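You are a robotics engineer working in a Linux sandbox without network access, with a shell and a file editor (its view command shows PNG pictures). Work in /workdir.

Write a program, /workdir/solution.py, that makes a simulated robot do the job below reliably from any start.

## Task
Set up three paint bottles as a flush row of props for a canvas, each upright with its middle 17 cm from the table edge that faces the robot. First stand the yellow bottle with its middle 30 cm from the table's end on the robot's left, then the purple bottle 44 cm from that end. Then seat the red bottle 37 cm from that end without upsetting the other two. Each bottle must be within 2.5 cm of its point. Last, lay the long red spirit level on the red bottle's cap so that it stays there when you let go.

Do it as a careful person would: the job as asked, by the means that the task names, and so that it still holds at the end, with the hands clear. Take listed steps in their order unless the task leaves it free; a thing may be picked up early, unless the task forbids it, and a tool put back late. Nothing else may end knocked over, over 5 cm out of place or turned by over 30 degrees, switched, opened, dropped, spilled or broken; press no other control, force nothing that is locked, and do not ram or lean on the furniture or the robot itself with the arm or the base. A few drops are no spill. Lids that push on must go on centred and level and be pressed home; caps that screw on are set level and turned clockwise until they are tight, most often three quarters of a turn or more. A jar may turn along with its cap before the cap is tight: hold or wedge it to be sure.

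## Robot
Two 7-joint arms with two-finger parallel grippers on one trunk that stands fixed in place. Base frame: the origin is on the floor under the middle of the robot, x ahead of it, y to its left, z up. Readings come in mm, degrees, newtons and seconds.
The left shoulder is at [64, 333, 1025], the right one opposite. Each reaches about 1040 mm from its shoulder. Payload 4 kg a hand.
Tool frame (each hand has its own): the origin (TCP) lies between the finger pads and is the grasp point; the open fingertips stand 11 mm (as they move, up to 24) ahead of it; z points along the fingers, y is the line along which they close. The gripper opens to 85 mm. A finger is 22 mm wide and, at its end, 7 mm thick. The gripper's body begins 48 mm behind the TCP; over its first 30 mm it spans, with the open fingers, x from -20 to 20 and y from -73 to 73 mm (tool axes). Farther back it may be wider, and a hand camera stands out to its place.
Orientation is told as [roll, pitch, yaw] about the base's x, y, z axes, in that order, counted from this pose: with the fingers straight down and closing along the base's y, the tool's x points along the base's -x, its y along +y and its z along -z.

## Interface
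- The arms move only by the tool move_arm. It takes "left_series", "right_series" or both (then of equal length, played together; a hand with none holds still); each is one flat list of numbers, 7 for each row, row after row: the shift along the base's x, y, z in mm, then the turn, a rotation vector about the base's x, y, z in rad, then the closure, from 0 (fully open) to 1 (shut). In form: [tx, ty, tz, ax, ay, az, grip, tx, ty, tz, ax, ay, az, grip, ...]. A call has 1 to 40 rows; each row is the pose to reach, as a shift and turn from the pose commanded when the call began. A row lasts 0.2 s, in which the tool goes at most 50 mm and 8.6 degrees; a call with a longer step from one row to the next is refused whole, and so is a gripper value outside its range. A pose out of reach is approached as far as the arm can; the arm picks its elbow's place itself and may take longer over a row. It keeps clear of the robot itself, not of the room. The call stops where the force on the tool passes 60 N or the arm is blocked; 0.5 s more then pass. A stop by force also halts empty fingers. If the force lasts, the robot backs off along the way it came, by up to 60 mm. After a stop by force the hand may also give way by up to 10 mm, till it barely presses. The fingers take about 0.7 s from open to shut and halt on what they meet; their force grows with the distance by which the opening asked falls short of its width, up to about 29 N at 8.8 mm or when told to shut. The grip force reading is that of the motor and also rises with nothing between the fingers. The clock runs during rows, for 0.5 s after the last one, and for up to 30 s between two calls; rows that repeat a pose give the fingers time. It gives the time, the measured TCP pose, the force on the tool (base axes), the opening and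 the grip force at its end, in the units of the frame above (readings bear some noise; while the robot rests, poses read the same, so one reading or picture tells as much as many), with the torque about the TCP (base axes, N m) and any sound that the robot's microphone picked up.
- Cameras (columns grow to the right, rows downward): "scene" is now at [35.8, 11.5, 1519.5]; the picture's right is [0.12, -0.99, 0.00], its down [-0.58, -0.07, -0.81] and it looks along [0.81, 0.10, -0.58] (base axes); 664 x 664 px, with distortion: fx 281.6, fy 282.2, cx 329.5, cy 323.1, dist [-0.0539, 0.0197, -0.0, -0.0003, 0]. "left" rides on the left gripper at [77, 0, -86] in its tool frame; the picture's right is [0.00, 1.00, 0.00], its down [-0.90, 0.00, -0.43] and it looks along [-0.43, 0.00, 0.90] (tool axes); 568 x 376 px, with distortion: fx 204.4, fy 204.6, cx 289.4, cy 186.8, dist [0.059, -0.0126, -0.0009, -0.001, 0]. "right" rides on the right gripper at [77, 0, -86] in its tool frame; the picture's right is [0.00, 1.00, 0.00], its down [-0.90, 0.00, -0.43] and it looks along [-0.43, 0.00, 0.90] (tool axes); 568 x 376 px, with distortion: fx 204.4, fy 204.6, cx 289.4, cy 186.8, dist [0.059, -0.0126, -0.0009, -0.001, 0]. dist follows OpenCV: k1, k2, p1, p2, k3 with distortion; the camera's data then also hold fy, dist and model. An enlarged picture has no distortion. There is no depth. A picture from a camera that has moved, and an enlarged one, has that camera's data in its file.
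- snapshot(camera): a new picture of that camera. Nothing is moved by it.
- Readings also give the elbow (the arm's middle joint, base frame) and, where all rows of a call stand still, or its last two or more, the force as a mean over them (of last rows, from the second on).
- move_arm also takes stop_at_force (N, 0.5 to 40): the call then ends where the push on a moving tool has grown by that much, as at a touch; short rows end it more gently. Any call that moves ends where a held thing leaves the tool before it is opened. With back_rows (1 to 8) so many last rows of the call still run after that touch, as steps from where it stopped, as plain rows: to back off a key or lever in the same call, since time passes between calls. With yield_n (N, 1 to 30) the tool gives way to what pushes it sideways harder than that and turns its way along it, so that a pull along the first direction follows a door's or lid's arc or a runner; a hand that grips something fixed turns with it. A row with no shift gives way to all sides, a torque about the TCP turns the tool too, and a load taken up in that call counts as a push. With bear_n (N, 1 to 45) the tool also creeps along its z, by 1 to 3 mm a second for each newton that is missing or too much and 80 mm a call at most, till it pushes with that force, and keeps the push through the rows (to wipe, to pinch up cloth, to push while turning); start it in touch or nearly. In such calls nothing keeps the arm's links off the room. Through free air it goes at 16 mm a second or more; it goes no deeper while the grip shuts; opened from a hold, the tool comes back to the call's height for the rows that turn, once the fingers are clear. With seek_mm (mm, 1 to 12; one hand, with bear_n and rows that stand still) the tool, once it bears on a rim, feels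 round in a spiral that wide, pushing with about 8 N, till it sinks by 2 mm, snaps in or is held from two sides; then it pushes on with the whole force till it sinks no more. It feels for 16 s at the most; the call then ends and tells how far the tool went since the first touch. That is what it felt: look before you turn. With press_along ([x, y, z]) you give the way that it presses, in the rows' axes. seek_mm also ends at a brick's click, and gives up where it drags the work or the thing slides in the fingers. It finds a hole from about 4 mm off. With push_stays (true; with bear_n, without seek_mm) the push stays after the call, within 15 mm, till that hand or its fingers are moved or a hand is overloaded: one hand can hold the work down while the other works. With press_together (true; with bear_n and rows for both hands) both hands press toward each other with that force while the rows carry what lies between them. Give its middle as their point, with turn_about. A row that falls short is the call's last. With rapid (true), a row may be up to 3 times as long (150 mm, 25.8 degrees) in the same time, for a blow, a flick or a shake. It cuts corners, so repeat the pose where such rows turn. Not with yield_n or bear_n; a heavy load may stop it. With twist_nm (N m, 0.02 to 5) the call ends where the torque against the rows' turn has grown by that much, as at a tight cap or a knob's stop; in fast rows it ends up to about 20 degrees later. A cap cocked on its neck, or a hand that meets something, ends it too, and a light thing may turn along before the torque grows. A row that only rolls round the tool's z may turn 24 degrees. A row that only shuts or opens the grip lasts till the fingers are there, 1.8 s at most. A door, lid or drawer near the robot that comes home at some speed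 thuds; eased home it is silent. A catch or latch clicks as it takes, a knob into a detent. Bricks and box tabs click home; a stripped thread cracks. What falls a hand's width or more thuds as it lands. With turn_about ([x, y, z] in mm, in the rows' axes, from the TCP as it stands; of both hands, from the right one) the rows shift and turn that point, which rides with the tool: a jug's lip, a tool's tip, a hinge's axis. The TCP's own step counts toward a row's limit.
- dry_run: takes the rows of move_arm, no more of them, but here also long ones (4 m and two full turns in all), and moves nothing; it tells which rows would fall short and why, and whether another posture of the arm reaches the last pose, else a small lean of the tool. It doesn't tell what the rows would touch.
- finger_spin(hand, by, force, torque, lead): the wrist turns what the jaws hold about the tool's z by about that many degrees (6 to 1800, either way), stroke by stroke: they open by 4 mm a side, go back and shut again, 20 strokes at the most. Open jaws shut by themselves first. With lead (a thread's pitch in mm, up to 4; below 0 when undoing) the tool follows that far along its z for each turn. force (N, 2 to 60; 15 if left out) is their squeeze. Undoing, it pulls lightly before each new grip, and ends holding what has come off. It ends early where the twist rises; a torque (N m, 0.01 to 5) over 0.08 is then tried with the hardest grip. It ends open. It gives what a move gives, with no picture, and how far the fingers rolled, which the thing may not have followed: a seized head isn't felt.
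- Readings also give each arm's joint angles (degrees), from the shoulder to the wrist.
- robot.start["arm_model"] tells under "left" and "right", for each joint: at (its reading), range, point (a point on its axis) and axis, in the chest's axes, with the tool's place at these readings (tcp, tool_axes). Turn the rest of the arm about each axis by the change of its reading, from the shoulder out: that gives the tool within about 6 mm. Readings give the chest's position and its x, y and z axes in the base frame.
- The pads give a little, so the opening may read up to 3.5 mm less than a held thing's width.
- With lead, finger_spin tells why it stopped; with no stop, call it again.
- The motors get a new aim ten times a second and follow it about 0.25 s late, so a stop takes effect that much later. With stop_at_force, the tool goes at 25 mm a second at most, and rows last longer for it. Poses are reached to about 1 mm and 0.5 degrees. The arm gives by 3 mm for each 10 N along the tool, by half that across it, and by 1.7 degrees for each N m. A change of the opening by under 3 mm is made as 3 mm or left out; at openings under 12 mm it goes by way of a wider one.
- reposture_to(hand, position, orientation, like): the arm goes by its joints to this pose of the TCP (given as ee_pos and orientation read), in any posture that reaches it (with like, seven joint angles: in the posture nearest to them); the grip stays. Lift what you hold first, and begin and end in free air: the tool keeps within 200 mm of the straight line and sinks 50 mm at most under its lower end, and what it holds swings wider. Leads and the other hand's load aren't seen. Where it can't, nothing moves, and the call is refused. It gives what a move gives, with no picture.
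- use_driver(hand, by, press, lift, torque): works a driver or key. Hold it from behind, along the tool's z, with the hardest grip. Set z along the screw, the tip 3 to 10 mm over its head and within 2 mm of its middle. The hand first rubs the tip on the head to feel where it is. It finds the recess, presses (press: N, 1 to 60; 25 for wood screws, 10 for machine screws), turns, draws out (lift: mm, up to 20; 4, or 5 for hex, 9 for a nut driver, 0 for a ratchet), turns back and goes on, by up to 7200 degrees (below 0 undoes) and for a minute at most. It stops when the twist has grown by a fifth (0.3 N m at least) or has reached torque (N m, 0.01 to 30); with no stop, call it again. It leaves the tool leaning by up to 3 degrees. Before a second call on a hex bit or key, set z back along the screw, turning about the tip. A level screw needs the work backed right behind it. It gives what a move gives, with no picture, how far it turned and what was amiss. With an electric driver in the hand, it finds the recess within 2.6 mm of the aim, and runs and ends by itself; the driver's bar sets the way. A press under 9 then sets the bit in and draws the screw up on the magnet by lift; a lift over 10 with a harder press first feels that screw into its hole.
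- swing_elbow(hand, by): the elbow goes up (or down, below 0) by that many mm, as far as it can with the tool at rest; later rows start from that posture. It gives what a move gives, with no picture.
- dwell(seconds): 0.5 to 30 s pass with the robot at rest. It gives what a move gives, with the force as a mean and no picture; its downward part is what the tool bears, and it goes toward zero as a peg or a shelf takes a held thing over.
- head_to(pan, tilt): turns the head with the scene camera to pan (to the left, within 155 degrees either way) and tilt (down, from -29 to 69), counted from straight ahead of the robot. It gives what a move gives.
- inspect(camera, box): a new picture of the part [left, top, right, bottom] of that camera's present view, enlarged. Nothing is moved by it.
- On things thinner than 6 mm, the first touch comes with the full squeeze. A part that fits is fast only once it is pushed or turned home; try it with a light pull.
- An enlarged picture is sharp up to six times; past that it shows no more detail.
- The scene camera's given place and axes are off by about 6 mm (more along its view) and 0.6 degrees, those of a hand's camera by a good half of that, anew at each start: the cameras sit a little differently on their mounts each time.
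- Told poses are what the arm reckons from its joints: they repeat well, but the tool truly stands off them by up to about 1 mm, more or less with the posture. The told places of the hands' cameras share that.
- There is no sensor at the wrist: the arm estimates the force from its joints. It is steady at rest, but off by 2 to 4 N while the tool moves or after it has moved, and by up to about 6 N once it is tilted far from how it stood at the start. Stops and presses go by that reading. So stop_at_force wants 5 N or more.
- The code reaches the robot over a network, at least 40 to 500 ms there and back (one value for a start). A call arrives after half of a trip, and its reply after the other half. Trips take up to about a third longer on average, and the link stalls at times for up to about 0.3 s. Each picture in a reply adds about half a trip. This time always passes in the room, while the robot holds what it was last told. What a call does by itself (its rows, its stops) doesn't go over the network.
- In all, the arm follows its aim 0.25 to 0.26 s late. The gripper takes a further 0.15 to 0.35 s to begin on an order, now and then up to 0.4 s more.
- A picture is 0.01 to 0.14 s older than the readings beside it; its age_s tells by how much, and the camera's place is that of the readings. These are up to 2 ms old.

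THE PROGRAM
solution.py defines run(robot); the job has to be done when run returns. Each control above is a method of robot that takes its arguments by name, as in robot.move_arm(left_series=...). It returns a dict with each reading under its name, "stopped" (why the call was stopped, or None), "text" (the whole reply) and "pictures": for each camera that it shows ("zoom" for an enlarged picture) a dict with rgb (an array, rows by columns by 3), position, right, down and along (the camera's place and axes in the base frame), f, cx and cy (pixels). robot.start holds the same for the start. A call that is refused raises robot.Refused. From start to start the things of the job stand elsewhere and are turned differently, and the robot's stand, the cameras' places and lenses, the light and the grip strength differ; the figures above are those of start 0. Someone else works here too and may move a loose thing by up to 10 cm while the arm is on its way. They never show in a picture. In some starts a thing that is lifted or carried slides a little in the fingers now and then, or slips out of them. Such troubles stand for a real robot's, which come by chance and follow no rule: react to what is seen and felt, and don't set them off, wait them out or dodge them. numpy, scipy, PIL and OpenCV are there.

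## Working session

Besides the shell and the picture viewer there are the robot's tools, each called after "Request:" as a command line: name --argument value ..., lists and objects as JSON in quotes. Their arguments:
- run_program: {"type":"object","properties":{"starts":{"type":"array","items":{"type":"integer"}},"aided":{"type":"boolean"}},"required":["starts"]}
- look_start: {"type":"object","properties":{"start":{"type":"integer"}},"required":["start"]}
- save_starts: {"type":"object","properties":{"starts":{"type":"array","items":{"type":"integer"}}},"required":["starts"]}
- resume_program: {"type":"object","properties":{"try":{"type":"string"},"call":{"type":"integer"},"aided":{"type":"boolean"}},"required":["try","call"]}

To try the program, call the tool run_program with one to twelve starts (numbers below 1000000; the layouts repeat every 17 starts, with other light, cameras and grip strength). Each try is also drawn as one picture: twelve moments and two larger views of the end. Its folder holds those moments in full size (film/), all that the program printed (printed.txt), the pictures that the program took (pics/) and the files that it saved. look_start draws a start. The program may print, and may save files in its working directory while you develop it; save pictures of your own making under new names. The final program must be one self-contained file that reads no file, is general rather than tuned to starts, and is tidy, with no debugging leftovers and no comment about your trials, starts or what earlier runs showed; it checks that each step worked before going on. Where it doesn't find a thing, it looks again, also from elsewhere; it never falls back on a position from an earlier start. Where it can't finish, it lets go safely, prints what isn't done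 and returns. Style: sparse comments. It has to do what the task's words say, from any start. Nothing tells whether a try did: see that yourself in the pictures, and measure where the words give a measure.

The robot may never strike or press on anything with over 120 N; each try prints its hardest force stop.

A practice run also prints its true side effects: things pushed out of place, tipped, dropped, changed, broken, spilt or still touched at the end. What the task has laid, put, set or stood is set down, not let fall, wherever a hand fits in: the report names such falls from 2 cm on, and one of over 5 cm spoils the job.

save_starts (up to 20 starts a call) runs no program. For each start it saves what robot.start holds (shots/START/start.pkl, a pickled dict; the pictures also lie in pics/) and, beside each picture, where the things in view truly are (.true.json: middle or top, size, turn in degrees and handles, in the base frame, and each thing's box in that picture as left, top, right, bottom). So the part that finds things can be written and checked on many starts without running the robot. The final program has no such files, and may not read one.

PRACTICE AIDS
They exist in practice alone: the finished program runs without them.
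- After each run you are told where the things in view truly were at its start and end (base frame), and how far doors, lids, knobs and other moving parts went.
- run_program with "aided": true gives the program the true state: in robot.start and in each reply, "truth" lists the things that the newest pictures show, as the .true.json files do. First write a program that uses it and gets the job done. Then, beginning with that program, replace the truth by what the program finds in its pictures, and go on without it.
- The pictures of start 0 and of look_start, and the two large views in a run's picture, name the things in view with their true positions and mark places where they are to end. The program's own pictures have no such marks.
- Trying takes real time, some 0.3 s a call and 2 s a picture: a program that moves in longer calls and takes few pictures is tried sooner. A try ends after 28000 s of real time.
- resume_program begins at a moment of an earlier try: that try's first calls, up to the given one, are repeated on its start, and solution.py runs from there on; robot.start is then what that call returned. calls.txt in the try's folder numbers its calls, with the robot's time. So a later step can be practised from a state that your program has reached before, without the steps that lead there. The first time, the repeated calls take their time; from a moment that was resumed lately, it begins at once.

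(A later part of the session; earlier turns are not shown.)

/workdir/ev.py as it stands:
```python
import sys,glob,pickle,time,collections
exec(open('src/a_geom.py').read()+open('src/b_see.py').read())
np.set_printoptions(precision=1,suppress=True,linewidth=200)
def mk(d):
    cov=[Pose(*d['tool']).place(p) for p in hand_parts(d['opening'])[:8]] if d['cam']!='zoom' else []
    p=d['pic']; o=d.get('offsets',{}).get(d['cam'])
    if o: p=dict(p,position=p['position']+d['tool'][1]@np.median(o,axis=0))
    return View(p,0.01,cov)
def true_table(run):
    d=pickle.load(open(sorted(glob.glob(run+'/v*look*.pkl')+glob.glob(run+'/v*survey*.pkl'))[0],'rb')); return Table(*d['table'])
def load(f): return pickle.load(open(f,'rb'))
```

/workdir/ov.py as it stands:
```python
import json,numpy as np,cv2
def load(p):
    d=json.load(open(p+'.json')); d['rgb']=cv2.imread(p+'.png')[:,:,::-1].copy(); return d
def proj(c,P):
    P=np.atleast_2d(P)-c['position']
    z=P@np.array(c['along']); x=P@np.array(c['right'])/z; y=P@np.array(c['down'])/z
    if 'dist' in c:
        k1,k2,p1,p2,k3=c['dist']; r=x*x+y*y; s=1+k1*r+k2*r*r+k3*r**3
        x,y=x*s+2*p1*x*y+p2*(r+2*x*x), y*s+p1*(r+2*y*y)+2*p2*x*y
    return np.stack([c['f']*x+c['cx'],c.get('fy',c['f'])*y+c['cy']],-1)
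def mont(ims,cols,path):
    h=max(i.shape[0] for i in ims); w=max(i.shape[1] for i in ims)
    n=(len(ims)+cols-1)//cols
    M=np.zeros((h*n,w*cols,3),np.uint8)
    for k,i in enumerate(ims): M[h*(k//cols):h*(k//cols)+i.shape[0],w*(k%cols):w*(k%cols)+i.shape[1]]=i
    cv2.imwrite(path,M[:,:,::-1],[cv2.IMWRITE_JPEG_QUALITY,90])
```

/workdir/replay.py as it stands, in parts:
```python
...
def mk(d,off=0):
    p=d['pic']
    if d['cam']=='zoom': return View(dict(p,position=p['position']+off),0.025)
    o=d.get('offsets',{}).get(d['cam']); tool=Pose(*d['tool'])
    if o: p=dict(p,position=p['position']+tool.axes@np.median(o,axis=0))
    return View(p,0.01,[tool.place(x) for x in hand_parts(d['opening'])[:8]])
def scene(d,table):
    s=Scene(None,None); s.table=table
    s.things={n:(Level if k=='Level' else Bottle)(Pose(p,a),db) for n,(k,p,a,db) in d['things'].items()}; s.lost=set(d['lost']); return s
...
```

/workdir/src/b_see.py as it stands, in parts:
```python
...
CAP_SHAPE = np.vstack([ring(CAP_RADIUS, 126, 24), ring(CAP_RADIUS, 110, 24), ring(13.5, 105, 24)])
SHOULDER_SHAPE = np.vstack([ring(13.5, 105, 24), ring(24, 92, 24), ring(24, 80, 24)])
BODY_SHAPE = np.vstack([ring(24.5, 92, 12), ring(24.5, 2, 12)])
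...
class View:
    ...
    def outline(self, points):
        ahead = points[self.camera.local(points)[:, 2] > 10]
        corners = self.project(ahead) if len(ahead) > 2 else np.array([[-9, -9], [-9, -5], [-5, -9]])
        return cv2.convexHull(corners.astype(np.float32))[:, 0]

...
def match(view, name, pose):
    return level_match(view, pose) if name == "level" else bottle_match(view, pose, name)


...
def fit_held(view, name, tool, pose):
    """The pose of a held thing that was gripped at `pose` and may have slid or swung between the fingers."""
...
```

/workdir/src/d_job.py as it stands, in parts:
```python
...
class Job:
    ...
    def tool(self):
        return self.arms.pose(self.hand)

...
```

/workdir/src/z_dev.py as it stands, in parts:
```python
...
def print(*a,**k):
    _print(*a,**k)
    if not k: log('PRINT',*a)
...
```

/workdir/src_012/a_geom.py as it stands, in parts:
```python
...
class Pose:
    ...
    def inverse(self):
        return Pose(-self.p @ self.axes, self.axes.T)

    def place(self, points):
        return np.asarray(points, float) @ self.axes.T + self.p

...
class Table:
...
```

```bash
cd /workdir && cat src/c_arm.py && cat src/z_dev.py && cat ev_fit.py
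```

```text
REST_JOINTS = np.array([-42, 5, 0, 77, -8, 75, 21])


class Arms:
    def __init__(self, robot):
        self.robot, self.state = robot, robot.start
        self.closure = dict.fromkeys(SIDE, 0.0)
        self.held_width = None

    def pose(self, hand):
        spin = Rotation.from_euler("xyz", self.state[hand + "_orientation"], degrees=True).as_matrix()
        return Pose(self.state[hand + "_ee_pos"], spin @ TOOL_AT_ZERO)

    def opening(self, hand):
        return self.state[hand + "_gripper_width"]

    def series(self, hand, poses):
        start = self.pose(hand)
        rows = [[*(pose.p - start.p), *start.turn_to(pose), self.closure[hand]] for pose in poses]
        return {hand + "_series": np.ravel(rows).tolist()}

    def can_follow(self, hand, path):
        poses = subdivide([self.pose(hand), *path], 400, 30)[1:]
        return len(poses) <= 40 and "fall short" not in self.robot.dry_run(**self.series(hand, poses))["text"]

    def play(self, hand, poses, **options):
        self.state = self.robot.move_arm(**self.series(hand, poses), **options)
        if self.held_width and self.opening(hand) < self.held_width - 7:
            raise Trouble("it slipped out of the fingers")
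        return self.state["stopped"]

    def move(self, hand, *path, speed=40.0):
        """Go through the poses of `path` on straight legs; `speed` is in mm a row."""
        for goal in path:
            for _ in range(4):
                start = self.pose(hand)
                count = start.steps_to(goal, speed / 1.5, min(8.0, speed / 4) / 1.5)
                shares = np.arange(1, count + 1) / count
                stopped = self.play(hand, [start.toward(goal, s * s * (3 - 2 * s)) for s in shares[:40]])
                if stopped:
                    raise Trouble(stopped.split(";")[0])
                if self.pose(hand).steps_to(goal, 4, 2) == 1:
                    break
            else:
                raise Trouble("the arm can't reach a pose")

    def touch(self, hand, shift, force):
        """Move slowly by `shift`; True if something was met on the way."""
        start = self.pose(hand)
        goal = start.moved(shift)
        count = min(40, start.steps_to(goal, 5, 8))
        return bool(self.play(hand, [start.toward(goal, (k + 1) / count) for k in range(count)], stop_at_force=force))

    def wait(self, seconds):
        self.state = self.robot.dwell(seconds=seconds)

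    def fingers(self, hand, opening):
        self.closure[hand] = float(np.clip(1 - opening / FULL_OPENING, 0, 1))
        self.held_width = None
        self.play(hand, [self.pose(hand)])

    def grip(self, hand, width):
        self.fingers(hand, 0)
        if abs(self.opening(hand) - width + 1) > 5:
            raise Trouble(f"the fingers closed to {self.opening(hand)} mm, not on {width} mm")
        self.held_width = self.opening(hand)

    def wound_up(self, hand):
        joints = self.state[hand + "_joint angles"]
        return abs(joints[2]) > 45 or abs(joints[4]) > 75

    def unfold(self, hand):
        """Go to the rest pose in a posture that is far from the joints' limits."""
        pose = rest_pose(hand)
        angles = Rotation.from_matrix(pose.axes @ TOOL_AT_ZERO).as_euler("xyz", degrees=True)
        for share in (1, 0.5, 1, 0.3, 0.6, 1):
            like = share * REST_JOINTS + (1 - share) * np.array(self.state[hand + "_joint angles"])
            self.state = self.robot.reposture_to(hand=hand, position=pose.p.tolist(), orientation=angles.tolist(),
                                                 like=like.tolist())
            if share == 1 and not self.wound_up(hand):
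                break


def rest_pose(hand):
    return tool_pose([440, 600 * SIDE[hand], 1210], 20 * SIDE[hand], 65)


class Scene:
    """Where the table and the things are believed to be, and the looks that keep this up to date."""

    def __init__(self, robot, arms):
        self.robot, self.arms = robot, arms
        self.table, self.things, self.lost, self.mirages = None, {}, set(NAMES), []
        self.camera_offsets, self.head_offset = {hand: [] for hand in SIDE}, np.zeros(3)

    def others(self, *names):
        return [thing for name, thing in self.things.items() if name not in names]

    def hand_view(self, hand):
        picture = self.robot.snapshot(camera=hand)["pictures"][hand]
        tool, opening, offsets = self.arms.pose(hand), self.arms.opening(hand), self.camera_offsets[hand]
        if opening > FULL_OPENING - 2 and len(offsets) < 5 and self.table.lies_behind(picture["position"], tool.p):
            offset = camera_offset(View(picture, 0), tool, opening)
            offsets += [] if offset is None else [offset]
        if offsets:
            picture = dict(picture, position=picture["position"] + tool.axes @ np.median(offsets, axis=0))
        return View(picture, 0.01, [tool.place(part) for part in hand_parts(opening)[:8]])

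    def head_view(self, pan=0, tilt=42):
        self.robot.head_to(pan=pan, tilt=tilt)
        lens = self.robot.start["pictures"]["scene"]
        box = [int(lens[centre] + side * 0.62 * lens["f"]) for side in (-1, 1) for centre in ("cx", "cy")]
        picture = self.robot.inspect(camera="scene", box=box)["pictures"]["zoom"]
        return View(dict(picture, position=picture["position"] + self.head_offset), 0.025)

    def note(self, name, new):
        old = self.things.get(name)
        if (old is None or name in self.lost or new.doubt <= old.doubt or new.upright != old.upright
                or np.linalg.norm(new.middle - old.middle) > new.doubt + old.doubt):
            self.things[name] = new
        self.lost.discard(name)

    def miss(self, name):
        """A close look found nothing; a distant sighting at that place is not to be believed again."""
        self.lost.add(name)
        if self.things[name].doubt > 12:
            self.mirages.append((name, self.things[name].middle))

    def is_aloft(self, thing):
        return thing is not None and thing.middle[2] > self.table.height + 100

    def level_is_up(self):
        return "level" not in self.lost and self.is_aloft(self.things["level"])

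    def is_hidden(self, view, name):
        if name == "red" and self.is_aloft(self.things.get("level")):
            return True
        ray = np.linspace(view.camera.p, self.things[name].middle + 25 * UP, 200)
        return any(thing.distance(ray).min() < 12 for thing in self.others(name))

    def is_credible(self, name, thing):
        if self.is_aloft(thing):
            return apart(thing.middle, self.things["red"].middle) < 12 + thing.doubt
        return thing.doubt < 12 or all(other != name or apart(p, thing.middle) > 25 for other, p in self.mirages)

    def guesses(self, view, name, fallen):
        if name == "level":
            return level_guesses(view, self.table, (0, 90, -90) if fallen else (0,))
        return standing_guesses(view, self.table, name, 3) + (lying_guesses(view, self.table, name) if fallen else [])

    def find(self, view, name, guesses):
        return next((thing for thing in sightings(view, self.table, name, guesses) if self.is_credible(name, thing)), None)

    def follow(self, view, name, thorough):
        """Find a thing in `view` and return it. Only a thorough search also tries it as fallen over."""
        old = self.things.get(name)
        new = old and self.find(view, name, [old.pose])
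        hidden = name not in self.lost and self.is_hidden(view, name)
        gone = old and not new and not hidden and match(view, name, old.pose).absent
        if gone:
            self.lost.add(name)
        # From one viewpoint, the level on the cap can pass for one that lies farther off on the table.
        if (thorough or name in self.lost) and not hidden and (gone or not self.is_aloft(old)):
            guesses = self.guesses(view, name, thorough)
            if new and name not in self.lost:
                guesses = [pose for pose in guesses if apart(pose.p, new.middle) < new.span]
            new = self.find(view, name, guesses + ([new.pose] if new else []))
        if new:
            self.note(name, new)
        return new

    def update(self, view, thorough=(), held=None):
        found = {}
        for name in NAMES:
            if name != held:
                found[name] = self.follow(view, name, name in thorough)
                if name == "level" and name in self.things:
                    view.ignore((found[name] or self.things[name]).pose.place(BAR_SHAPE), "red")
        return found

    def note_bystanders(self, view):
        for guess in standing_guesses(view, self.table, "other", 6):
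            for bottle in sightings(view, self.table, "other", [guess]):
                same = [name for name, thing in self.things.items() if apart(thing.middle, bottle.middle) < 45]
                if not any(name in NAMES for name in same):
                    self.note(same[0] if same else f"bystander {len(self.things)}", bottle)

    def look(self, hand, target=None):
        """Update from the hand's camera, and from the head's if something has gone; returns `target` if seen."""
        view = self.hand_view(hand)
        found = self.update(view, [target])
        self.note_bystanders(view)
        if self.lost:
            self.update(self.head_view())
        return found.get(target)


import pickle,time as _time
LOG=None
def log(*a):
    global LOG
    LOG=LOG or open('log.txt','w'); print(*a,file=LOG,flush=True)
TN={'yellow paint bottle':'yellow','violet paint bottle':'purple','red paint bottle':'red','spirit level':'level'}
class Spy:
    def __init__(s,robot): s.r=robot; s.start=robot.start; s.Refused=robot.Refused; s.n=0; s.last={}; s.truth=robot.start.get('truth'); s.job=None
    def __getattr__(s,k):
        f=getattr(s.r,k)
        def g(**kw):
            r=f(**kw); s.n+=1; s.truth=r.get('truth')
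            if k=='dry_run': log(s.n,k,r['text'][:200]); return r
            if 'clock' in r and k not in('snapshot','inspect','head_to'):
                h=kw.get('hand') or ('right' if 'right_series' in kw else 'left' if 'left_series' in kw else s.job.hand or 'left')
                log(s.n,k,h,r['clock'],r[h+'_ee_pos'],r[h+'_orientation'],'w',r[h+'_gripper_width'],'F',r[h+'_ft_force'],'J',[round(j) for j in r[h+'_joint angles']],(r['stopped'] or '')[:80],[l for l in r['text'].split('\n') if 'sound' in l or 'short' in l or 'heard' in l] or '')
            for t in s.truth or []:
                if t['name'] in TN:
                    v=(t['centre'],t['yaw'],t['tilt'])
                    if s.last.get(t['name'])!=v: log('      T',TN[t['name']],*v)
                    s.last[t['name']]=v
            if k in('snapshot','inspect'):
                cam='zoom' if k=='inspect' else kw['camera']; j=s.job; h=cam if cam in SIDE else 'left'
                log(s.n,k,cam)
                pickle.dump(dict(tag='',cam=cam,pic=r['pictures'][cam],truth=r.get('truth'),last=dict(s.last),tool=(j.arms.pose(h).p,j.arms.pose(h).axes),opening=j.arms.opening(h),table=None if j.table is None else (j.table.corner,j.table.heading),things={n:(type(t).__name__,t.pose.p,t.pose.axes,t.doubt) for n,t in j.things.items()},lost=set(j.scene.lost),offsets={k:list(v) for k,v in j.scene.camera_offsets.items()},load=j.load and j.load.name),open(f'v{s.n:03d}.pkl','wb'))
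            return r
        return g
def _r(v): return np.round(v,1).tolist()
def _wrap(cls,name,after=None):
    f=getattr(cls,name)
    def g(s,*a,**k):
        if after is None: log('>>',name,[x for x in a if isinstance(x,(str,int,float))])
        r=f(s,*a,**k)
        if after: after(s,r,*a)
        return r
    setattr(cls,name,g)
for _n in ('overview','stand_bottle','clear_away','balance_level','put_back','free_hand','take','raise_bottle','put'): _wrap(Job,_n)
def _f(s,r,view,name,th):
    if r or name in s.lost or th: log('      see',name,'thorough' if th else '',(_r(r.middle),'up' if r.upright else 'LYING',round(r.doubt)) if r else None,'LOST' if name in s.lost else '','belief',_r(s.things[name].middle) if name in s.things else None)
_wrap(Scene,'follow',_f)
_wrap(Job,'see_load',lambda s,r:log('      load slide %.1f'%r[1],'mid',_r(type(s.things[s.load.name])(r[0]).middle)))
_wrap(Job,'survey',lambda s,r:(log('TABLE',_r(s.table.corner),round(s.table.heading,2),_r(s.scene.camera_offsets['left']),{n:_r(t.middle) for n,t in s.things.items()})))
_print=print
def print(*a,**k):
    _print(*a,**k)
    if not k: log('PRINT',*a)
_Job=Job
def Job(robot):
    spy=Spy(robot)
    if 'scene' not in (robot.start.get('pictures') or {}): spy.start=dict(robot.dwell(seconds=0.5),pictures=robot.snapshot(camera='scene')['pictures'])
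    spy.job=_Job(spy); return spy.job
from replay import *
def frames(run):
    out=[]; name=None; cur=None
    for l in open(run+'/log.txt'):
        if l.startswith('>> take'): name=l.split("'")[1]; cur=None
        m=re.match(r'(\d+) snapshot',l)
        if m and name:
            f=f'{run}/v{int(m[1]):03d}.pkl'
            if cur is None: cur=[name,f,[]]; out.append(cur)
            else: last=f
        if 'load slide' in l and cur: cur[2].append(last)
    return out
def one(c):
    name,f0,fs=c; d=pickle.load(open(f0,'rb')); s=scene(d,Table(*d['table'])); tool=Pose(*d['tool']); t=s.things[name]; out=[]
    grip=tool.inverse()@t.pose; grip.p[1]-=tool.inverse().place(t.middle)[1]
    seen=tool.inverse()@fit_held(mk(d),name,tool,tool@grip); first=np.linalg.norm(seen.place(t.mark)-grip.place(t.mark))
    if first>=8: seen=grip
    if FULL[name] not in d['last']: return []
    c0=tool.local(np.array(d['last'][FULL[name]][0]))
    for f in fs:
        d=pickle.load(open(f,'rb')); tool=Pose(*d['tool'])
        if not any(x['name']==FULL[name] for x in d['truth'] or []): continue
        pose=fit_held(mk(d),name,tool,tool@grip)@seen.inverse()@grip
        est=tool.local(type(t)(pose).middle)-grip.place(t.pose.local(t.middle)); true=tool.local(np.array(d['last'][FULL[name]][0]))-c0
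        out.append((name=='level',round(float(np.linalg.norm(est-true)),1),round(float(np.linalg.norm(true)),1),round(float(np.linalg.norm(pose.place(t.mark)-(tool@grip).place(t.mark))),1),f[5:-4],round(float(first),1)))
    return out
if __name__=='__main__':
    import multiprocessing as mp
    C=sum((frames(r) for a in sys.argv[1:] for r in sorted(glob.glob(a))),[])
    with mp.Pool(2) as p: R=sum(p.map(one,C),[])
    for lv in (False,True):
        x=sorted([r for r in R if r[0]==lv],key=lambda r:r[1]); print('level' if lv else 'bottle',len(x),np.round(np.percentile([r[1] for r in x],[50,90,97]),1).tolist(),'first>8:',sum(r[5]>8 for r in x))
        print('  worst',[r[1:5] for r in x[-8:]]); print('  slid',[r[1:4] for r in x if r[2]>5]); print('  still',[r[1:5] for r in x if r[2]<3 and r[3]>7])
```

```bash
cd /workdir && sed -n 1,290p src/d_job.py
```

```text
BOTTLE_LIFTS = (LIFT, 70, 85, 100, 145)
LEVEL_SHIFTS = (0, 12, -12, 24, -24, 36, -36)
OFF_CENTRE_SHIFTS = (70, -70, 110, -110, 150, -150)
BOTTLE_GRIPS = [*itertools.product((60, 68, 76, 84), range(44, 9, -4)), (84, 52), (84, 60)]
SPARE = 22
AWKWARD = 45

# One pick and place: the opening to come in with, the tool's poses at both ends and the heights to carry at.
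Move = collections.namedtuple("Move", "hand opening pick end lifts")

# `grip` is the thing's pose in the tool frame, `first_seen` the same as the hand's camera had it at the start;
# `trail` lists the tool's poses since then.
Load = collections.namedtuple("Load", "name grip first_seen trail")


def carried_along(pose, before, after):
    """The grasp `pose` of the thing `before`, slid and turned on the table to suit it as `after`."""
    if isinstance(after, Level):
        spin = wrap(after.heading - before.heading, 180)
    else:
        spin = 0 if after.upright else heading_of(after.pose.axes[:, 2]) - heading_of(before.pose.axes[:, 2])
    return Pose(after.middle, turn(UP, spin)) @ pose.moved(-before.middle)


def can_carry(move, thing, things):
    points = loaded_hand(thing, move.pick.inverse() @ thing.pose)
    return route(move.hand, move.pick.raised(move.lifts[0]), move.end, move.lifts, points, things) is not None


def bottle_grasp(foot, heading, pitch, height):
    return tool_pose(foot + height * UP - 12 * direction(heading), heading, pitch)


def best_bottle_grasp(hand, foot, pitch, height, opening, wish, margin, things):
    """The cost and pose of the best grasp of a bottle at `foot`, from about the heading `wish`."""
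    best = (np.inf, None)
    for off in sorted(range(-70, 71, 7), key=abs):
        pose = bottle_grasp(foot, wish + off, pitch, height)
        if abs(off) / 5 < best[0] and all(reachable(hand, p) for p in (pose, pose.raised(LIFT), pose.backed(95))):
            room = hand_clearance(opening, [pose, pose.backed(95)], things)
            cost = abs(off) / 5 + 2 * max(0, margin - room)
            if room > 2 and cost < best[0] and hand_clearance(FULL_OPENING, [pose.backed(95)], things) > 4:
                best = (cost, pose)
    return best


def lying_grasps(bottle, things):
    """Free grasps of a fallen bottle from above, as (hand, pose); those that suit it standing come first."""
    for lean, roll in itertools.product((30, 15, 42, 0, -15, -30, -45), (0, 18, -18)):
        pose = bottle.pose @ bottle_grasp(np.zeros(3), roll, lean, 62)
        path = [pose, pose.backed(95)]
        hands = [hand for hand in SIDE if all(reachable(hand, p) for p in path + [pose.raised(LIFT)])]
        if hands and hand_clearance(bottle.width + SPARE, path, things) > 2:
            yield from ((hand, pose) for hand in hands)


def can_be_raised(bottle, things):
    """Whether a bottle that lies like this is clear of `things` and has a grasp to stand it up by."""
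    _, pose = next(lying_grasps(bottle, things), (None, None))
    return (pose is not None and pose.axes[:, 2] @ bottle.pose.axes[:, 2] < -0.2
            and clearance(bottle.surface, [bottle.pose.raised(30)], things) > 20)


def level_grasps(level, things, shifts, handicap):
    """Free grasps of `level` as (cost, hand, pose), the best first."""
    found = []
    for heading, pitch, shift in itertools.product((level.heading, level.heading + 180), (62, 70, 78), shifts):
        pose = tool_pose(level.underside + shift * direction(heading) + (35 if level.upright else 27) * UP, heading, pitch)
        path = [pose, pose.backed(95)]
        hands = [hand for hand in SIDE if twist(hand, pose) < 115 and all(reachable(hand, p) for p in path)]
        room = hand_clearance(level.width + SPARE, path, things) if hands else 0
        for hand in hands if room > 4 else ():
            cost = 2 * max(0, 16 - room) + abs(shift) / 3 + (pitch - 62) / 4 + twist(hand, pose) / 15
            found.append((cost + apart(pose.p, shoulder(hand)) / 100 + handicap[hand], hand, pose))
    return sorted(found, key=lambda grasp: grasp[0])


def level_move(level, hand, pick, underside, heading, lifts, things):
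    """The move that lays `level` at `underside` with the hand facing `heading`, or None if it isn't free."""
    spin = turn(UP, heading - facing(pick))
    end = Pose(underside + spin @ (pick.p - level.underside), spin @ pick.axes)
    move, way_out = Move(hand, level.width + SPARE, pick, end, lifts), [end, end.backed(95)]
    if (twist(hand, end) < 115 and all(reachable(hand, pose) for pose in way_out)
            and hand_clearance(level.width + 7, way_out, things) > 4 and can_carry(move, level, things)):
        return move
    return None


class Job:
    def __init__(self, robot):
        self.robot, self.arms = robot, Arms(robot)
        self.scene = Scene(robot, self.arms)
        self.things, self.others = self.scene.things, self.scene.others
        self.hand, self.load, self.surveyed, self.clearings = None, None, False, 0
        self.target, self.handicaps = None, {name: dict.fromkeys(SIDE, 0) for name in NAMES}

    @property
    def table(self):
        return self.scene.table

    @property
    def tool(self):
        return self.arms.pose(self.hand)

    @property
    def row(self):
        return {name: Bottle(Pose(self.table.goal(name))) for name in ROW}

    # Looking round

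    def lookout(self, hand, depth, along):
        height, pitch = (300, 65) if depth < 100 else (260, 50)
        pose = tool_pose(self.table.point(depth, along) + height * UP, self.table.heading, pitch)
        self.travel(hand, within_reach(hand, pose))
        return self.scene.hand_view(hand)

    def survey(self):
        """Find the table roughly from the head, measure it with the left hand's camera and note what is on it."""
        self.park()
        for pan, tilt in ((0, 42), (15, 48), (-10, 36)):
            wide = self.scene.head_view(pan, tilt)
            rough = find_table(wide, Table([500, 370, WORKTOP_HEIGHT], 0), 220, 20)
            if rough:
                break
        else:
            raise Trouble("the table's corner can't be seen")
        self.scene.table = rough
        views = [self.lookout("left", depth, along) for depth, along in ((170, 240), (15, 480), (15, 150))]
        far, near = (find_table(view, rough, 70, 5) for view in views[1:])
        if far and near:
            # Two views agree on the table's end only at the right height; a small mismatch is camera error.
            slopes = [near.coordinates(view.camera.p)[1] / (view.camera.p[2] - near.height) for view in views[1:]]
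            rise = near.coordinates(far.corner)[1] / (slopes[1] - slopes[0])
            rise -= np.clip(rise, -15, 15)
            near = find_table(views[2], Table(near.corner + rise * UP, near.heading), 70, 2)
        if near is None:
            raise Trouble("the table's corner can't be measured")
        self.scene.table, self.surveyed = near, True
        from_head = self.scene.update(wide)
        for view in views:
            self.scene.update(view)
        for view in [wide] + views:
            self.scene.note_bystanders(view)
        errors = [self.things[name].middle - seen.middle for name, seen in from_head.items() if seen]
        self.scene.head_offset = np.clip(np.median(errors or [np.zeros(3)], axis=0), -20, 20)

    def overview(self):
        """Find everything anew: from the head with the arms aside, then from elsewhere."""
        self.park()
        view = self.scene.head_view()
        self.scene.update(view, NAMES)
        self.scene.note_bystanders(view)
        for pan, tilt in ((-25, 45), (20, 48), (0, 30)):
            if self.scene.lost:
                self.scene.update(self.scene.head_view(pan, tilt), list(self.scene.lost))
        for hand, depth, along in (("left", 100, 200), ("left", 200, 370), ("right", 200, 480), ("right", 100, 700)):
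            if self.scene.lost:
                self.scene.update(self.lookout(hand, depth, along), list(self.scene.lost))

    # Moving the hands

    def overhead(self, hand, pose):
        return within_reach(hand, pose.raised(max(0, self.table.height + 240 - pose.p[2])))

    def travel(self, hand, goal):
        """Bring the empty hand to `goal`, over the things on the table; the other hand makes room."""
        if self.hand != hand:
            self.park()
        self.hand = hand
        start, opening, things = self.tool, self.arms.opening(hand), self.others()
        needed = min(40, *(hand_clearance(opening, [pose], things) for pose in (start, goal))) - 3
        if apart(start.p, goal.p) > 130 or hand_clearance(opening, [start, goal], things) < needed:
            for end in (start, goal):
                if end.steps_to(self.overhead(hand, end), 5, 5) > 1:
                    self.arms.move(hand, self.overhead(hand, end))
        self.arms.move(hand, goal, speed=30 if goal.p[2] < self.table.height + 240 else 45)

    def park(self):
        if self.hand:
            self.travel(self.hand, rest_pose(self.hand))
            self.arms.unfold(self.hand)
        self.hand = None

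    def approach(self, name, move):
        """Close in on a thing while watching it; False if things have moved and a new plan is needed."""
        hand, opening, pose = move[:3]
        self.target = name
        if self.arms.wound_up(hand):
            self.park()
        self.travel(hand, pose.backed(95))
        for back, leeway in ((55, 25), (0, 8)):
            before, planned = self.things[name], pose
            seen = self.scene.look(hand, name)
            if seen is None:
                self.scene.miss(name)
                raise Trouble(f"the {name} isn't where it was")
            self.things[name], pose = seen, carried_along(planned, before, seen)
            if (planned.steps_to(pose, leeway, leeway) > 1 or seen.upright != before.upright
                    or hand_clearance(opening, [self.tool, pose], self.others(name)) < 1):
                if not back:
                    self.arms.move(hand, self.tool.backed(40), speed=20)
                return False
            if back:
                self.arms.fingers(hand, opening)
            self.arms.move(hand, pose.backed(back), speed=15)
        return True

    def take(self, name):
        thing = self.things[name]
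        self.arms.grip(self.hand, thing.width)
        grip = self.tool.inverse() @ thing.pose
        grip.p[1] -= (self.tool.inverse().place(thing.middle))[1]
        seen = self.tool.inverse() @ fit_held(self.scene.hand_view(self.hand), name, self.tool, self.tool @ grip)
        agrees = np.linalg.norm(seen.place(thing.mark) - grip.place(thing.mark)) < 8
        self.load = Load(name, grip, seen if agrees else grip, [self.tool])

    def carry(self, *path, speed=25):
        for pose in path:
            self.arms.move(self.hand, pose, speed=speed)
            self.load.trail.append(pose)

    def see_load(self):
        """The held thing's present pose and how far it has slid in the fingers."""
        name, grip, first_seen, _ = self.load
        tool, view, thing = self.tool, self.scene.hand_view(self.hand), self.things[name]
        pose = fit_held(view, name, tool, tool @ grip) @ first_seen.inverse() @ grip
        view.ignore(pose.place(thing.surface))
        self.scene.update(view, held=name)
        return pose, np.linalg.norm(pose.place(thing.mark) - (tool @ grip).place(thing.mark))

    def check_load(self):
        pose, slide = self.see_load()
        if slide > 13 or (self.load.name == "level" and abs(pose.axes[2, 0]) > 0.08):
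            raise Trouble(f"the {self.load.name} slid in the fingers")

    def fetch(self, name, move):
        """Take a thing to above the end of `move`, no higher than is needed; False if a new plan is needed."""
        if not self.approach(name, move):
            return False
        self.take(name)
        self.carry(self.tool.raised(move.lifts[0]), speed=20)
        self.check_load()
        points = loaded_hand(self.things[name], self.load.grip)
        path = route(self.hand, self.tool, move.end, move.lifts, points, self.others(name), slack=10)
        if path is None:
            raise Trouble(f"no free way to carry the {name}")
        if path[0].p[2] > self.tool.p[2] + 10:
            self.carry(path[0])
            self.check_load()
        self.carry(*path[1:])
        return True

    def transfer(self, name, move):
        rest = move.end @ move.pick.inverse() @ self.things[name].pose
        if self.fetch(name, move):
            self.check_load()
            self.put(move.end, rest)

    def lower(self, height):
        """Lower the load until it bears; returns how far above `height` the tool is then, None if it doesn't."""
        for attempt, force in enumerate((6.0, 7.0, 8.0, 9.0)):
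            before = self.tool.p[2]
            if not self.arms.touch(self.hand, (height - 14 - before) * UP, force):
                return None
            early = self.tool.p[2] - height
            if early < 4 or (attempt and before - self.tool.p[2] < 2):
                return early
        return None

    def set_down(self, height):
        """True if the load comes to rest with the tool at `height`, or as much higher as it has slid."""
        early = self.lower(height)
        return early is not None and (early < 14 or early < self.see_load()[1] + 12)

    def let_go(self):
        name, pose = self.load.name, self.tool
        thing, things = self.things[name], self.others(name)
        self.arms.fingers(self.hand, thing.width + 7)
        self.things[name], self.load = type(thing)(pose @ self.load.grip, 10.0), None
        way_out = [pose, pose.backed(95)]
        for extra in (24, 16):
            if hand_clearance(thing.width + extra, way_out, things) > 8:
                self.arms.fingers(self.hand, min(FULL_OPENING, thing.width + extra))
                break
        self.arms.move(self.hand, way_out[-1], speed=15)

    def put(self, end, rest):
        """Set the load down with the tool at `end`, where it comes to lie at the pose `rest`, and check that."""
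```

```bash
cd /workdir && sed -n 290,540p src/d_job.py
```

```text
        """Set the load down with the tool at `end`, where it comes to lie at the pose `rest`, and check that."""
        name = self.load.name
        if not self.set_down(end.p[2]):
            raise Trouble(f"the {name} doesn't come to rest as it should")
        self.let_go()
        self.things[name].pose = rest
        self.arms.wait(1.0)
        if self.scene.look(self.hand, name) is None:
            self.scene.lost.add(name)

    def put_back(self):
        """Set the load down where there is room: right below, or else where it was taken."""
        name, grip, _, trail = self.load
        height = trail[0].p[2]
        way_down = [self.tool, self.tool.raised(height - self.tool.p[2])]
        room = clearance(loaded_hand(self.things[name], grip), way_down, self.others(name))
        if room < 2 or not self.set_down(height):
            while len(trail) > 1:
                self.arms.move(self.hand, trail[-1].raised(15), speed=25)
                trail.pop()
            early = self.lower(height)
            if early is None or early > 65:
                raise Trouble(f"the {name} can't be set down")
        self.let_go()

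    def free_hand(self):
        """After trouble: set down what is still held, and open the fingers only on a thing that is borne."""
        self.arms.wait(1.0)
        filled = self.hand and self.arms.closure[self.hand] == 1 and self.arms.opening(self.hand) > 10
        self.arms.held_width = self.arms.opening(self.hand) if filled else None
        if self.load:
            name = self.load.name
            if filled:
                self.put_back()
            self.scene.lost.add(name)
        elif filled:
            self.arms.fingers(self.hand, self.arms.opening(self.hand) + 16)
        self.load = None

    # Bottles

    def plan_bottle(self, name, goal, things):
        """The best move that takes a standing bottle to `goal`, or None."""
        if any(thing.distance(goal + Bottle.surface).min() < 8 for thing in things):
            return None
        foot, best = self.things[name].pose.p, (np.inf, None)
        for opening, (height, pitch), hand in itertools.product((FULL_OPENING, 66), BOTTLE_GRIPS, SIDE):
            cost = (apart(foot, shoulder(hand)) / 25 - 3 * (hand == self.hand) + self.handicaps[name][hand]
                    + abs(44 - pitch) / 4 + (height - 60) / 3 + (FULL_OPENING - opening) / 1.5)
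            if cost >= best[0]:
                continue
            radial = [heading_of(p - shoulder(hand)) for p in (foot, goal)]
            pick = best_bottle_grasp(hand, foot, pitch, height, opening, radial[0], 16, things)
            if cost + pick[0] >= best[0]:
                continue
            wish = self.table.heading + 7 * round((radial[1] - self.table.heading) / 14)
            put = best_bottle_grasp(hand, goal, pitch, height, Bottle.width + 7, wish, 9, things)
            if cost + pick[0] + put[0] < best[0]:
                best = (cost + pick[0] + put[0], Move(hand, opening, pick[1], put[1], BOTTLE_LIFTS))
        return best[1]

    def free_spots(self, name, room):
        """Places on the table's front strip with `room` around them, the nearest to the bottle first."""
        spots = [self.table.point(*at) for at in itertools.product((70, 170, 270), range(130, 640, 80))]
        spots = [p for p in spots if all(thing.distance(p[None] + 30 * UP)[0] > room for thing in self.others(name))]
        return sorted(spots, key=lambda p: apart(p, self.things[name].middle))

    def plan_aside(self, name):
        """A move that stands a bottle well clear of the row and of all else, or None."""
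        spots = [spot for spot in self.free_spots(name, 80) if apart(spot, self.things[name].middle) > 40
                 and all(apart(spot, bottle.middle) > 110 for bottle in self.row.values())]
        return next(filter(None, (self.plan_bottle(name, spot, self.others(name)) for spot in spots[:4])), None)

    def raise_bottle(self, name):
        """Stand a fallen bottle up; failing that, lay it nearer and turned so that the next grasp can."""
        self.park()
        bottle, things = self.things[name], self.others(name) + [self.table]
        grasps, spots = list(lying_grasps(bottle, things)), self.free_spots(name, 65)
        standing = [Pose(spot, turn(UP, self.table.heading + a)) for spot in spots[:8] for a in (0, 30, -30, 60, -60)]
        turned = [Bottle(lying(spot + BOTTLE_RADIUS * UP, self.table.heading + a))
                  for spot in spots for a in (90, -90, 60, -60) if self.table.coordinates(spot)[0] < 200]
        for rests in (standing, [new.pose for new in turned if can_be_raised(new, things)]):
            for (hand, pick), rest in itertools.product(grasps, rests):
                end = rest @ bottle.pose.inverse() @ pick
                move, way_out = Move(hand, bottle.width + SPARE, pick, end, BOTTLE_LIFTS), [end, end.backed(95)]
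                way = [self.overhead(hand, pick.backed(95)), pick.backed(95), pick, pick.raised(LIFT), end.raised(LIFT)]
                if (all(reachable(hand, pose) for pose in way_out) and twist(hand, end) < 115
                        and hand_clearance(Bottle.width + 7, way_out, things) > 4
                        and can_carry(move, bottle, things) and self.arms.can_follow(hand, way + way_out)):
                    return self.transfer(name, move)
        raise Trouble(f"the fallen {name} bottle can't be taken")

    def stand_bottle(self, name):
        """Take a bottle to its place in the row, or first move what is in the way."""
        goal = self.table.goal(name)
        move = self.plan_bottle(name, goal, self.others(name))
        if move:
            return self.transfer(name, move)
        for other in NAMES:
            if other != name and self.plan_bottle(name, goal, self.others(name, other)):
                if self.clear_away(other):
                    return
        raise Trouble(f"no free grasp for the {name} bottle")

    # Level

    def plan_balance(self, level, cap, things):
        """The cost and the move that lay `level` across the row, with its middle on `cap`."""
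        for cost, hand, pick in level_grasps(level, things, LEVEL_SHIFTS, self.handicaps["level"]):
            for off in (0, 10, 20, 30, 40):
                move = level_move(level, hand, pick, cap, self.table.heading - SIDE[hand] * off, (LIFT,), things)
                if move:
                    return cost, move
        return np.inf, None

    def is_handy(self, level):
        """Whether `level` lies clear of the row and will be easy to take once the row stands."""
        things = [*self.row.values(), *self.others(*NAMES)]
        return (clearance(level.surface, [level.pose], things) > 15
                and self.plan_balance(level, self.table.goal("red") + Bottle.mark, things)[0] < AWKWARD)

    def plan_shift(self):
        """A move that lays the level in a handy place near the table's front edge, or None."""
        level, things = self.things["level"], self.others("level")
        along = self.table.coordinates(level.middle)[1]
        grasps = level_grasps(level, things, LEVEL_SHIFTS + OFF_CENTRE_SHIFTS, self.handicaps["level"])[:10]
        places = [(self.table.heading + 90, depth, a) for a in (np.clip(along, 250, 600), 370, 280, 480) for depth in (55, 40)]
        places += [(level.heading, 60, along + a) for a in (0, -50, 50, -100, 100, -170, 170) if 100 < along + a < 650]
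        for heading, depth, along in places:
            underside = self.table.point(depth, along)
            new = Level(resting(underside, heading, 0 if level.upright else 90))
            if (apart(underside, level.middle) > 15 and clearance(new.surface, [new.pose], things) > 15
                    and self.is_handy(new)):
                for _, hand, pick in grasps:
                    lifts = (15, BOTTLE_HEIGHT + LIFT) if apart(pick.p, level.middle) < 50 else (2,)
                    put = facing(pick) + wrap(heading - facing(pick), 180)
                    move = level_move(level, hand, pick, underside, put, lifts, things)
                    if move:
                        return move
        return None

    def straighten_level(self):
        """Tilt the hand till the held level lies level; returns it as it then hangs."""
        pose, _ = self.see_load()
        swing = np.degrees(np.arcsin(pose.axes[2, 0])) * np.sign(pose.axes[:, 0] @ self.tool.axes[:, 2])
        if abs(swing) > 4:
            self.carry(Pose(self.tool.p, turn(self.tool.axes[:, 1], -swing) @ self.tool.axes), speed=12)
            pose, _ = self.see_load()
        return Level(pose)

    def balance_level(self):
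        _, move = self.plan_balance(self.things["level"], self.things["red"].pose.place(Bottle.mark), self.others("level"))
        if move is None and not self.clear_away("level"):
            raise Trouble("no free grasp for the level")
        if move and self.fetch("level", move):
            level = self.straighten_level()
            if self.undone() != ["level"]:
                raise Trouble("a bottle has left the row")
            gap = self.things["red"].pose.place(Bottle.mark) - level.underside
            end = self.tool.moved(gap)
            self.carry(end.raised(-gap[2]), speed=12)
            self.put(end, level.pose.moved(gap))

    # The order of work

    def is_placed(self, name, tolerance):
        bottle = self.things[name]
        return name not in self.scene.lost and bottle.upright and apart(bottle.middle, self.table.goal(name)) < tolerance

    def undone(self):
        if any(name not in self.things for name in NAMES):
            return [*ROW, "level"]
        tolerance = 20 if self.scene.level_is_up() else 12
        return [name for name in ROW if not self.is_placed(name, tolerance)] + ["level"] * (not self.scene.level_is_up())

    def can_wait(self, name):
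        """Whether a thing can still be taken from where it is once the bottles before it stand."""
        if name == "level":
            return self.is_handy(self.things[name])
        earlier = [self.row[other] for other in itertools.takewhile(lambda other: other != name, ROW)]
        return self.plan_bottle(name, self.table.goal(name), earlier + self.others(*NAMES)) is not None

    def clear_away(self, name):
        """Move a thing to where it is in nobody's way; False if there is no such move."""
        move = self.plan_shift() if name == "level" else self.plan_aside(name)
        if move:
            self.clearings += 1
            self.transfer(name, move)
        return move is not None

    def step(self):
        """Do the next thing that is due; True once all is done and seen to hold with the hands clear."""
        if not self.surveyed:
            self.survey()
        if self.scene.lost:
            self.overview()
        if self.scene.lost:
            raise Trouble("not found: " + ", ".join(sorted(self.scene.lost)))
        due, fallen = self.undone(), [name for name in ROW if not self.things[name].upright]
        if not due:
            self.scene.lost.add("level")
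            self.overview()
            return not self.undone()
        if due[0] == "level":
            self.balance_level()
        elif self.scene.level_is_up():
            if not self.clear_away("level"):
                raise Trouble("the level can't be taken off again")
        elif fallen:
            self.raise_bottle(fallen[0])
        elif self.clearings > 5 or not any(not self.can_wait(name) and self.clear_away(name) for name in due[1:]):
            self.stand_bottle(due[0])
        return False

    def attempt(self, *actions):
        """Run the actions in turn; returns the last one's result, or None after trouble."""
        try:
            return [action() for action in actions][-1] or False
        except (Trouble, self.robot.Refused) as trouble:
            print("Trouble:", trouble)
            return None

    def recover(self):
        """Free the hand and look again; the more often a hand fails with a thing, the sooner the other one tries."""
        if self.hand and self.target:
            self.handicaps[self.target][self.hand] += 4
        self.free_hand()
        if self.surveyed:
            self.overview()

    def do(self):
        for hand in SIDE:
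            self.attempt(lambda: self.arms.unfold(hand))
        results = [False]
        while not results[-1] and len(results) < 45 and results.count(None) < 14:
            results.append(self.attempt(*[self.recover] * (results[-1] is None), self.step))
        if not results[-1]:
            self.attempt(self.free_hand, self.park)


def run(robot):
    job = Job(robot)
    job.do()
    undone = job.undone()
    print("Not done: " + ", ".join(undone) if undone else "The three bottles stand and the level lies on the red cap.")
```

```bash
cd /workdir && ls runs | tail -30; cat replay.py | head -50; cat vis.py; nproc
```

```text
009_start22
009_start23
009_start24
009_start25
009_start26
009_start28
009_start29
010_start0
011_start11
011_start12
011_start19
011_start21
011_start22
011_start26
011_start28
011_start30
011_start31
011_start32
012_start21
012_start30
012_start31
012_start32
012_start33
012_start35
012_start37
012_start40
013_start30
014_start30
015_start30
016_start30
"""Offline: replay saved head views through the present perception code."""
import sys,glob,pickle,re,ast,time
exec(''.join(open(f'src/{n}.py').read() for n in ('a_geom','b_see','c_arm')))
np.set_printoptions(precision=0,suppress=True,linewidth=200)
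FULL={'yellow':'yellow paint bottle','purple':'violet paint bottle','red':'red paint bottle','level':'spirit level'}
def mk(d,off=0):
    p=d['pic']
    if d['cam']=='zoom': return View(dict(p,position=p['position']+off),0.025)
    o=d.get('offsets',{}).get(d['cam']); tool=Pose(*d['tool'])
    if o: p=dict(p,position=p['position']+tool.axes@np.median(o,axis=0))
    return View(p,0.01,[tool.place(x) for x in hand_parts(d['opening'])[:8]])
def scene(d,table):
    s=Scene(None,None); s.table=table
    s.things={n:(Level if k=='Level' else Bottle)(Pose(p,a),db) for n,(k,p,a,db) in d['things'].items()}; s.lost=set(d['lost']); return s
def one(run):
    out=[]; F=sorted(glob.glob(run+'/v*.pkl')); L=lambda f:pickle.load(open(f,'rb'))
    if len(F)<6: return out
    D=[L(f) for f in F[:5]]
    if 'last' not in D[0] or D[0]['cam']!='zoom': return out
    table=Table(*D[4]['table']); D[3]['offsets']=D[4]['offsets']
    for d in D[1:4]: d['offsets']=D[4]['offsets']
    s=Scene(None,None); s.table=table; fh=s.update(mk(D[0]))
    for d in D[1:4]: s.update(mk(d))
    off=np.median([s.things[n].middle-t.middle for n,t in fh.items() if t],axis=0); line=f'{run[5:]} off {off} lost {s.lost or ""}'
    seen=0
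    for f in F[4:]:
        d=L(f)
        if d['cam']!='zoom': continue
        seen+=1
        if seen>4: break
        s=scene(d,table); r=s.update(mk(d,off),NAMES)
        line+=f'\n     {f[-8:-4]} '+' '.join(f"{n[0]}:{(t.middle-d['last'][FULL[n]][0]) if t else None}{'' if not t or t.upright else 'L'}{'^' if t and s.is_aloft(t) else ''}" for n,t in r.items())+f' {s.lost or ""}'
    return [line]
if __name__=='__main__':
    import multiprocessing as mp
    with mp.Pool(2) as p:
        for o in p.imap(one,sorted(sum((glob.glob(a) for a in sys.argv[1:]),[]))):
            for l in o: print(l,flush=True)
from ev import *
import ov
def layers(v):
    L=v.layers
    im=np.full(L.shape[:2]+(3,),200.0)*L[...,6:7]
    cols=[(0,0,0),(255,220,0),(170,0,255),(255,0,0),(0,200,255),(0,255,0)]
    for k,c in enumerate(cols): im=im*(1-L[...,k:k+1])+L[...,k:k+1]*np.array(c)
    return im.astype(np.uint8)
def raw(d):
    p=d['pic']; rgb=np.asarray(p['rgb'])
    if 'dist' in p:
        K=np.array([[p['f'],0,p['cx']],[0,p.get('fy',p['f']),p['cy']],[0,0,1]]); rgb=cv2.undistort(rgb,K,np.array(p['dist'],float))
    return rgb.copy()
if __name__=='__main__':
    ims=[]
    for f in sys.argv[2:]:
        d=load(f); v=mk(d); a,b=raw(d),layers(v)
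        if d['cam']=='zoom':
            h=a.shape[0]; a,b=[i[int(h*.18):int(h*.72),int(h*.05):int(h*.95)] for i in (a,b)]
        ims+=[a,b]
    ov.mont(ims,2,sys.argv[1]); print(ims[0].shape)
2
```

```bash
cd /workdir && grep -n -E "^>>|load slide|PRINT|snapshot" runs/016_start30/log.txt | head -70
```

```text
9:6 snapshot left
11:8 snapshot left
13:10 snapshot left
29:>> overview []
37:>> raise_bottle ['red']
41:18 snapshot left
45:21 snapshot left
48:>> take ['red']
50:24 snapshot left
53:PRINT Trouble: it slipped out of the fingers
54:>> free_hand []
56:>> overview []
65:>> raise_bottle ['red']
69:35 snapshot left
74:38 snapshot left
77:>> take ['red']
79:41 snapshot left
82:PRINT Trouble: it slipped out of the fingers
83:>> free_hand []
85:>> overview []
94:>> raise_bottle ['red']
98:52 snapshot left
103:55 snapshot left
106:>> take ['red']
109:58 snapshot left
112:60 snapshot left
113:      load slide 1.8 mid [777.7, 222.5, 966.6]
117:62 snapshot left
118:      load slide 2.4 mid [651.0, 241.6, 966.2]
119:>> put []
126:68 snapshot left
128:>> raise_bottle ['red']
135:75 snapshot left
139:78 snapshot left
142:>> take ['red']
145:81 snapshot left
148:83 snapshot left
149:      load slide 13.7 mid [649.1, 241.8, 972.3]
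150:PRINT Trouble: the red slid in the fingers
151:>> free_hand []
154:>> put_back []
163:>> overview []
172:>> raise_bottle ['red']
176:98 snapshot left
180:101 snapshot left
183:>> take ['red']
186:104 snapshot left
189:106 snapshot left
190:      load slide 5.1 mid [648.5, 238.2, 971.1]
194:108 snapshot left
195:      load slide 5.8 mid [648.6, 238.1, 997.5]
198:110 snapshot left
199:      load slide 33.3 mid [652.4, 250.2, 1033.9]
200:PRINT Trouble: the red slid in the fingers
201:>> free_hand []
203:>> put_back []
208:114 snapshot left
209:      load slide 3.5 mid [654.3, 243.9, 962.8]
224:>> overview []
233:>> raise_bottle ['red']
237:131 snapshot left
241:134 snapshot left
244:>> take ['red']
247:137 snapshot left
250:139 snapshot left
251:      load slide 4.3 mid [647.0, 235.7, 972.7]
255:141 snapshot left
256:      load slide 4.7 mid [646.6, 235.0, 996.9]
259:143 snapshot left
260:      load slide 32.0 mid [654.3, 250.3, 1033.6]
```

```bash
cd /workdir && cat > fitvis.py <<'E'
from replay import *
import ov
def raw(d):
    p=d['pic']; rgb=np.asarray(p['rgb'])
    K=np.array([[p['f'],0,p['cx']],[0,p.get('fy',p['f']),p['cy']],[0,0,1]]); return cv2.undistort(rgb,K,np.array(p['dist'],float))
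def layers(v):
    L=v.layers
    im=np.full(L.shape[:2]+(3,),200.0)*L[...,6:7]
    cols=[(0,0,0),(255,220,0),(170,0,255),(255,0,0),(0,200,255),(0,255,0)]
    for k,c in enumerate(cols): im=im*(1-L[...,k:k+1])+L[...,k:k+1]*np.array(c)
    return im.astype(np.uint8)
def draw(im,v,pose,col):
    for S in (CAP_SHAPE,SHOULDER_SHAPE,BODY_SHAPE):
        cv2.polylines(im,[np.round(v.outline(pose.place(S))).astype(np.int32)],True,col,1)
ims=[]
for spec in sys.argv[2:]:
    run,name,f0,*fs=spec.split(':')
    d=pickle.load(open(f'runs/{run}/v{f0}.pkl','rb')); s=scene(d,Table(*d['table'])); tool=Pose(*d['tool']); t=s.things[name]
    grip=tool.inverse()@t.pose; grip.p[1]-=tool.inverse().place(t.middle)[1]
    for f in fs:
        d=pickle.load(open(f'runs/{run}/v{f}.pkl','rb')); tool=Pose(*d['tool']); v=mk(d)
        pose=fit_held(v,name,tool,tool@grip); a,b=raw(d).copy(),layers(v)
        for im in (a,b): draw(im,v,tool@grip,(0,255,0)); draw(im,v,pose,(0,120,255))
        print(f,round(match(v,name,tool@grip).score),round(match(v,name,pose).score),(pose.place(t.mark)-(tool@grip).place(t.mark)))
        ims+=[a,b]
ov.mont(ims,2,sys.argv[1])
E
OMP_NUM_THREADS=1 python fitvis.py v/a.jpg 016_start30:red:081:081:083 016_start30:red:104:110 009_start23:purple:041:043 2>&1 | tail; grep -n -E "^>> take|load slide|snapshot" runs/009_start23/log.txt | sed -n 1,25p
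```

```text
081 5348 6226 [-7. 13. 18.]
083 4411 5928 [ -2.  -4. -13.]
110 5717 6767 [-25.  -7.  21.]
043 4317 4892 [-6. -3.  8.]
9:6 snapshot left
11:8 snapshot left
13:10 snapshot left
30:13 snapshot left
34:16 snapshot left
37:>> take ['yellow']
40:19 snapshot left
44:21 snapshot left
45:      load slide 0.9 mid [652.6, 269.7, 1007.8]
48:23 snapshot left
49:      load slide 0.6 mid [596.8, 124.7, 1006.6]
58:29 snapshot left
66:35 snapshot right
70:38 snapshot right
73:>> take ['purple']
76:41 snapshot right
81:43 snapshot right
82:      load slide 2.0 mid [649.1, -207.5, 1008.2]
85:45 snapshot right
86:      load slide 7.7 mid [593.0, -23.8, 999.7]
95:51 snapshot right
104:57 snapshot right
108:60 snapshot right
111:>> take ['red']
114:63 snapshot right
```

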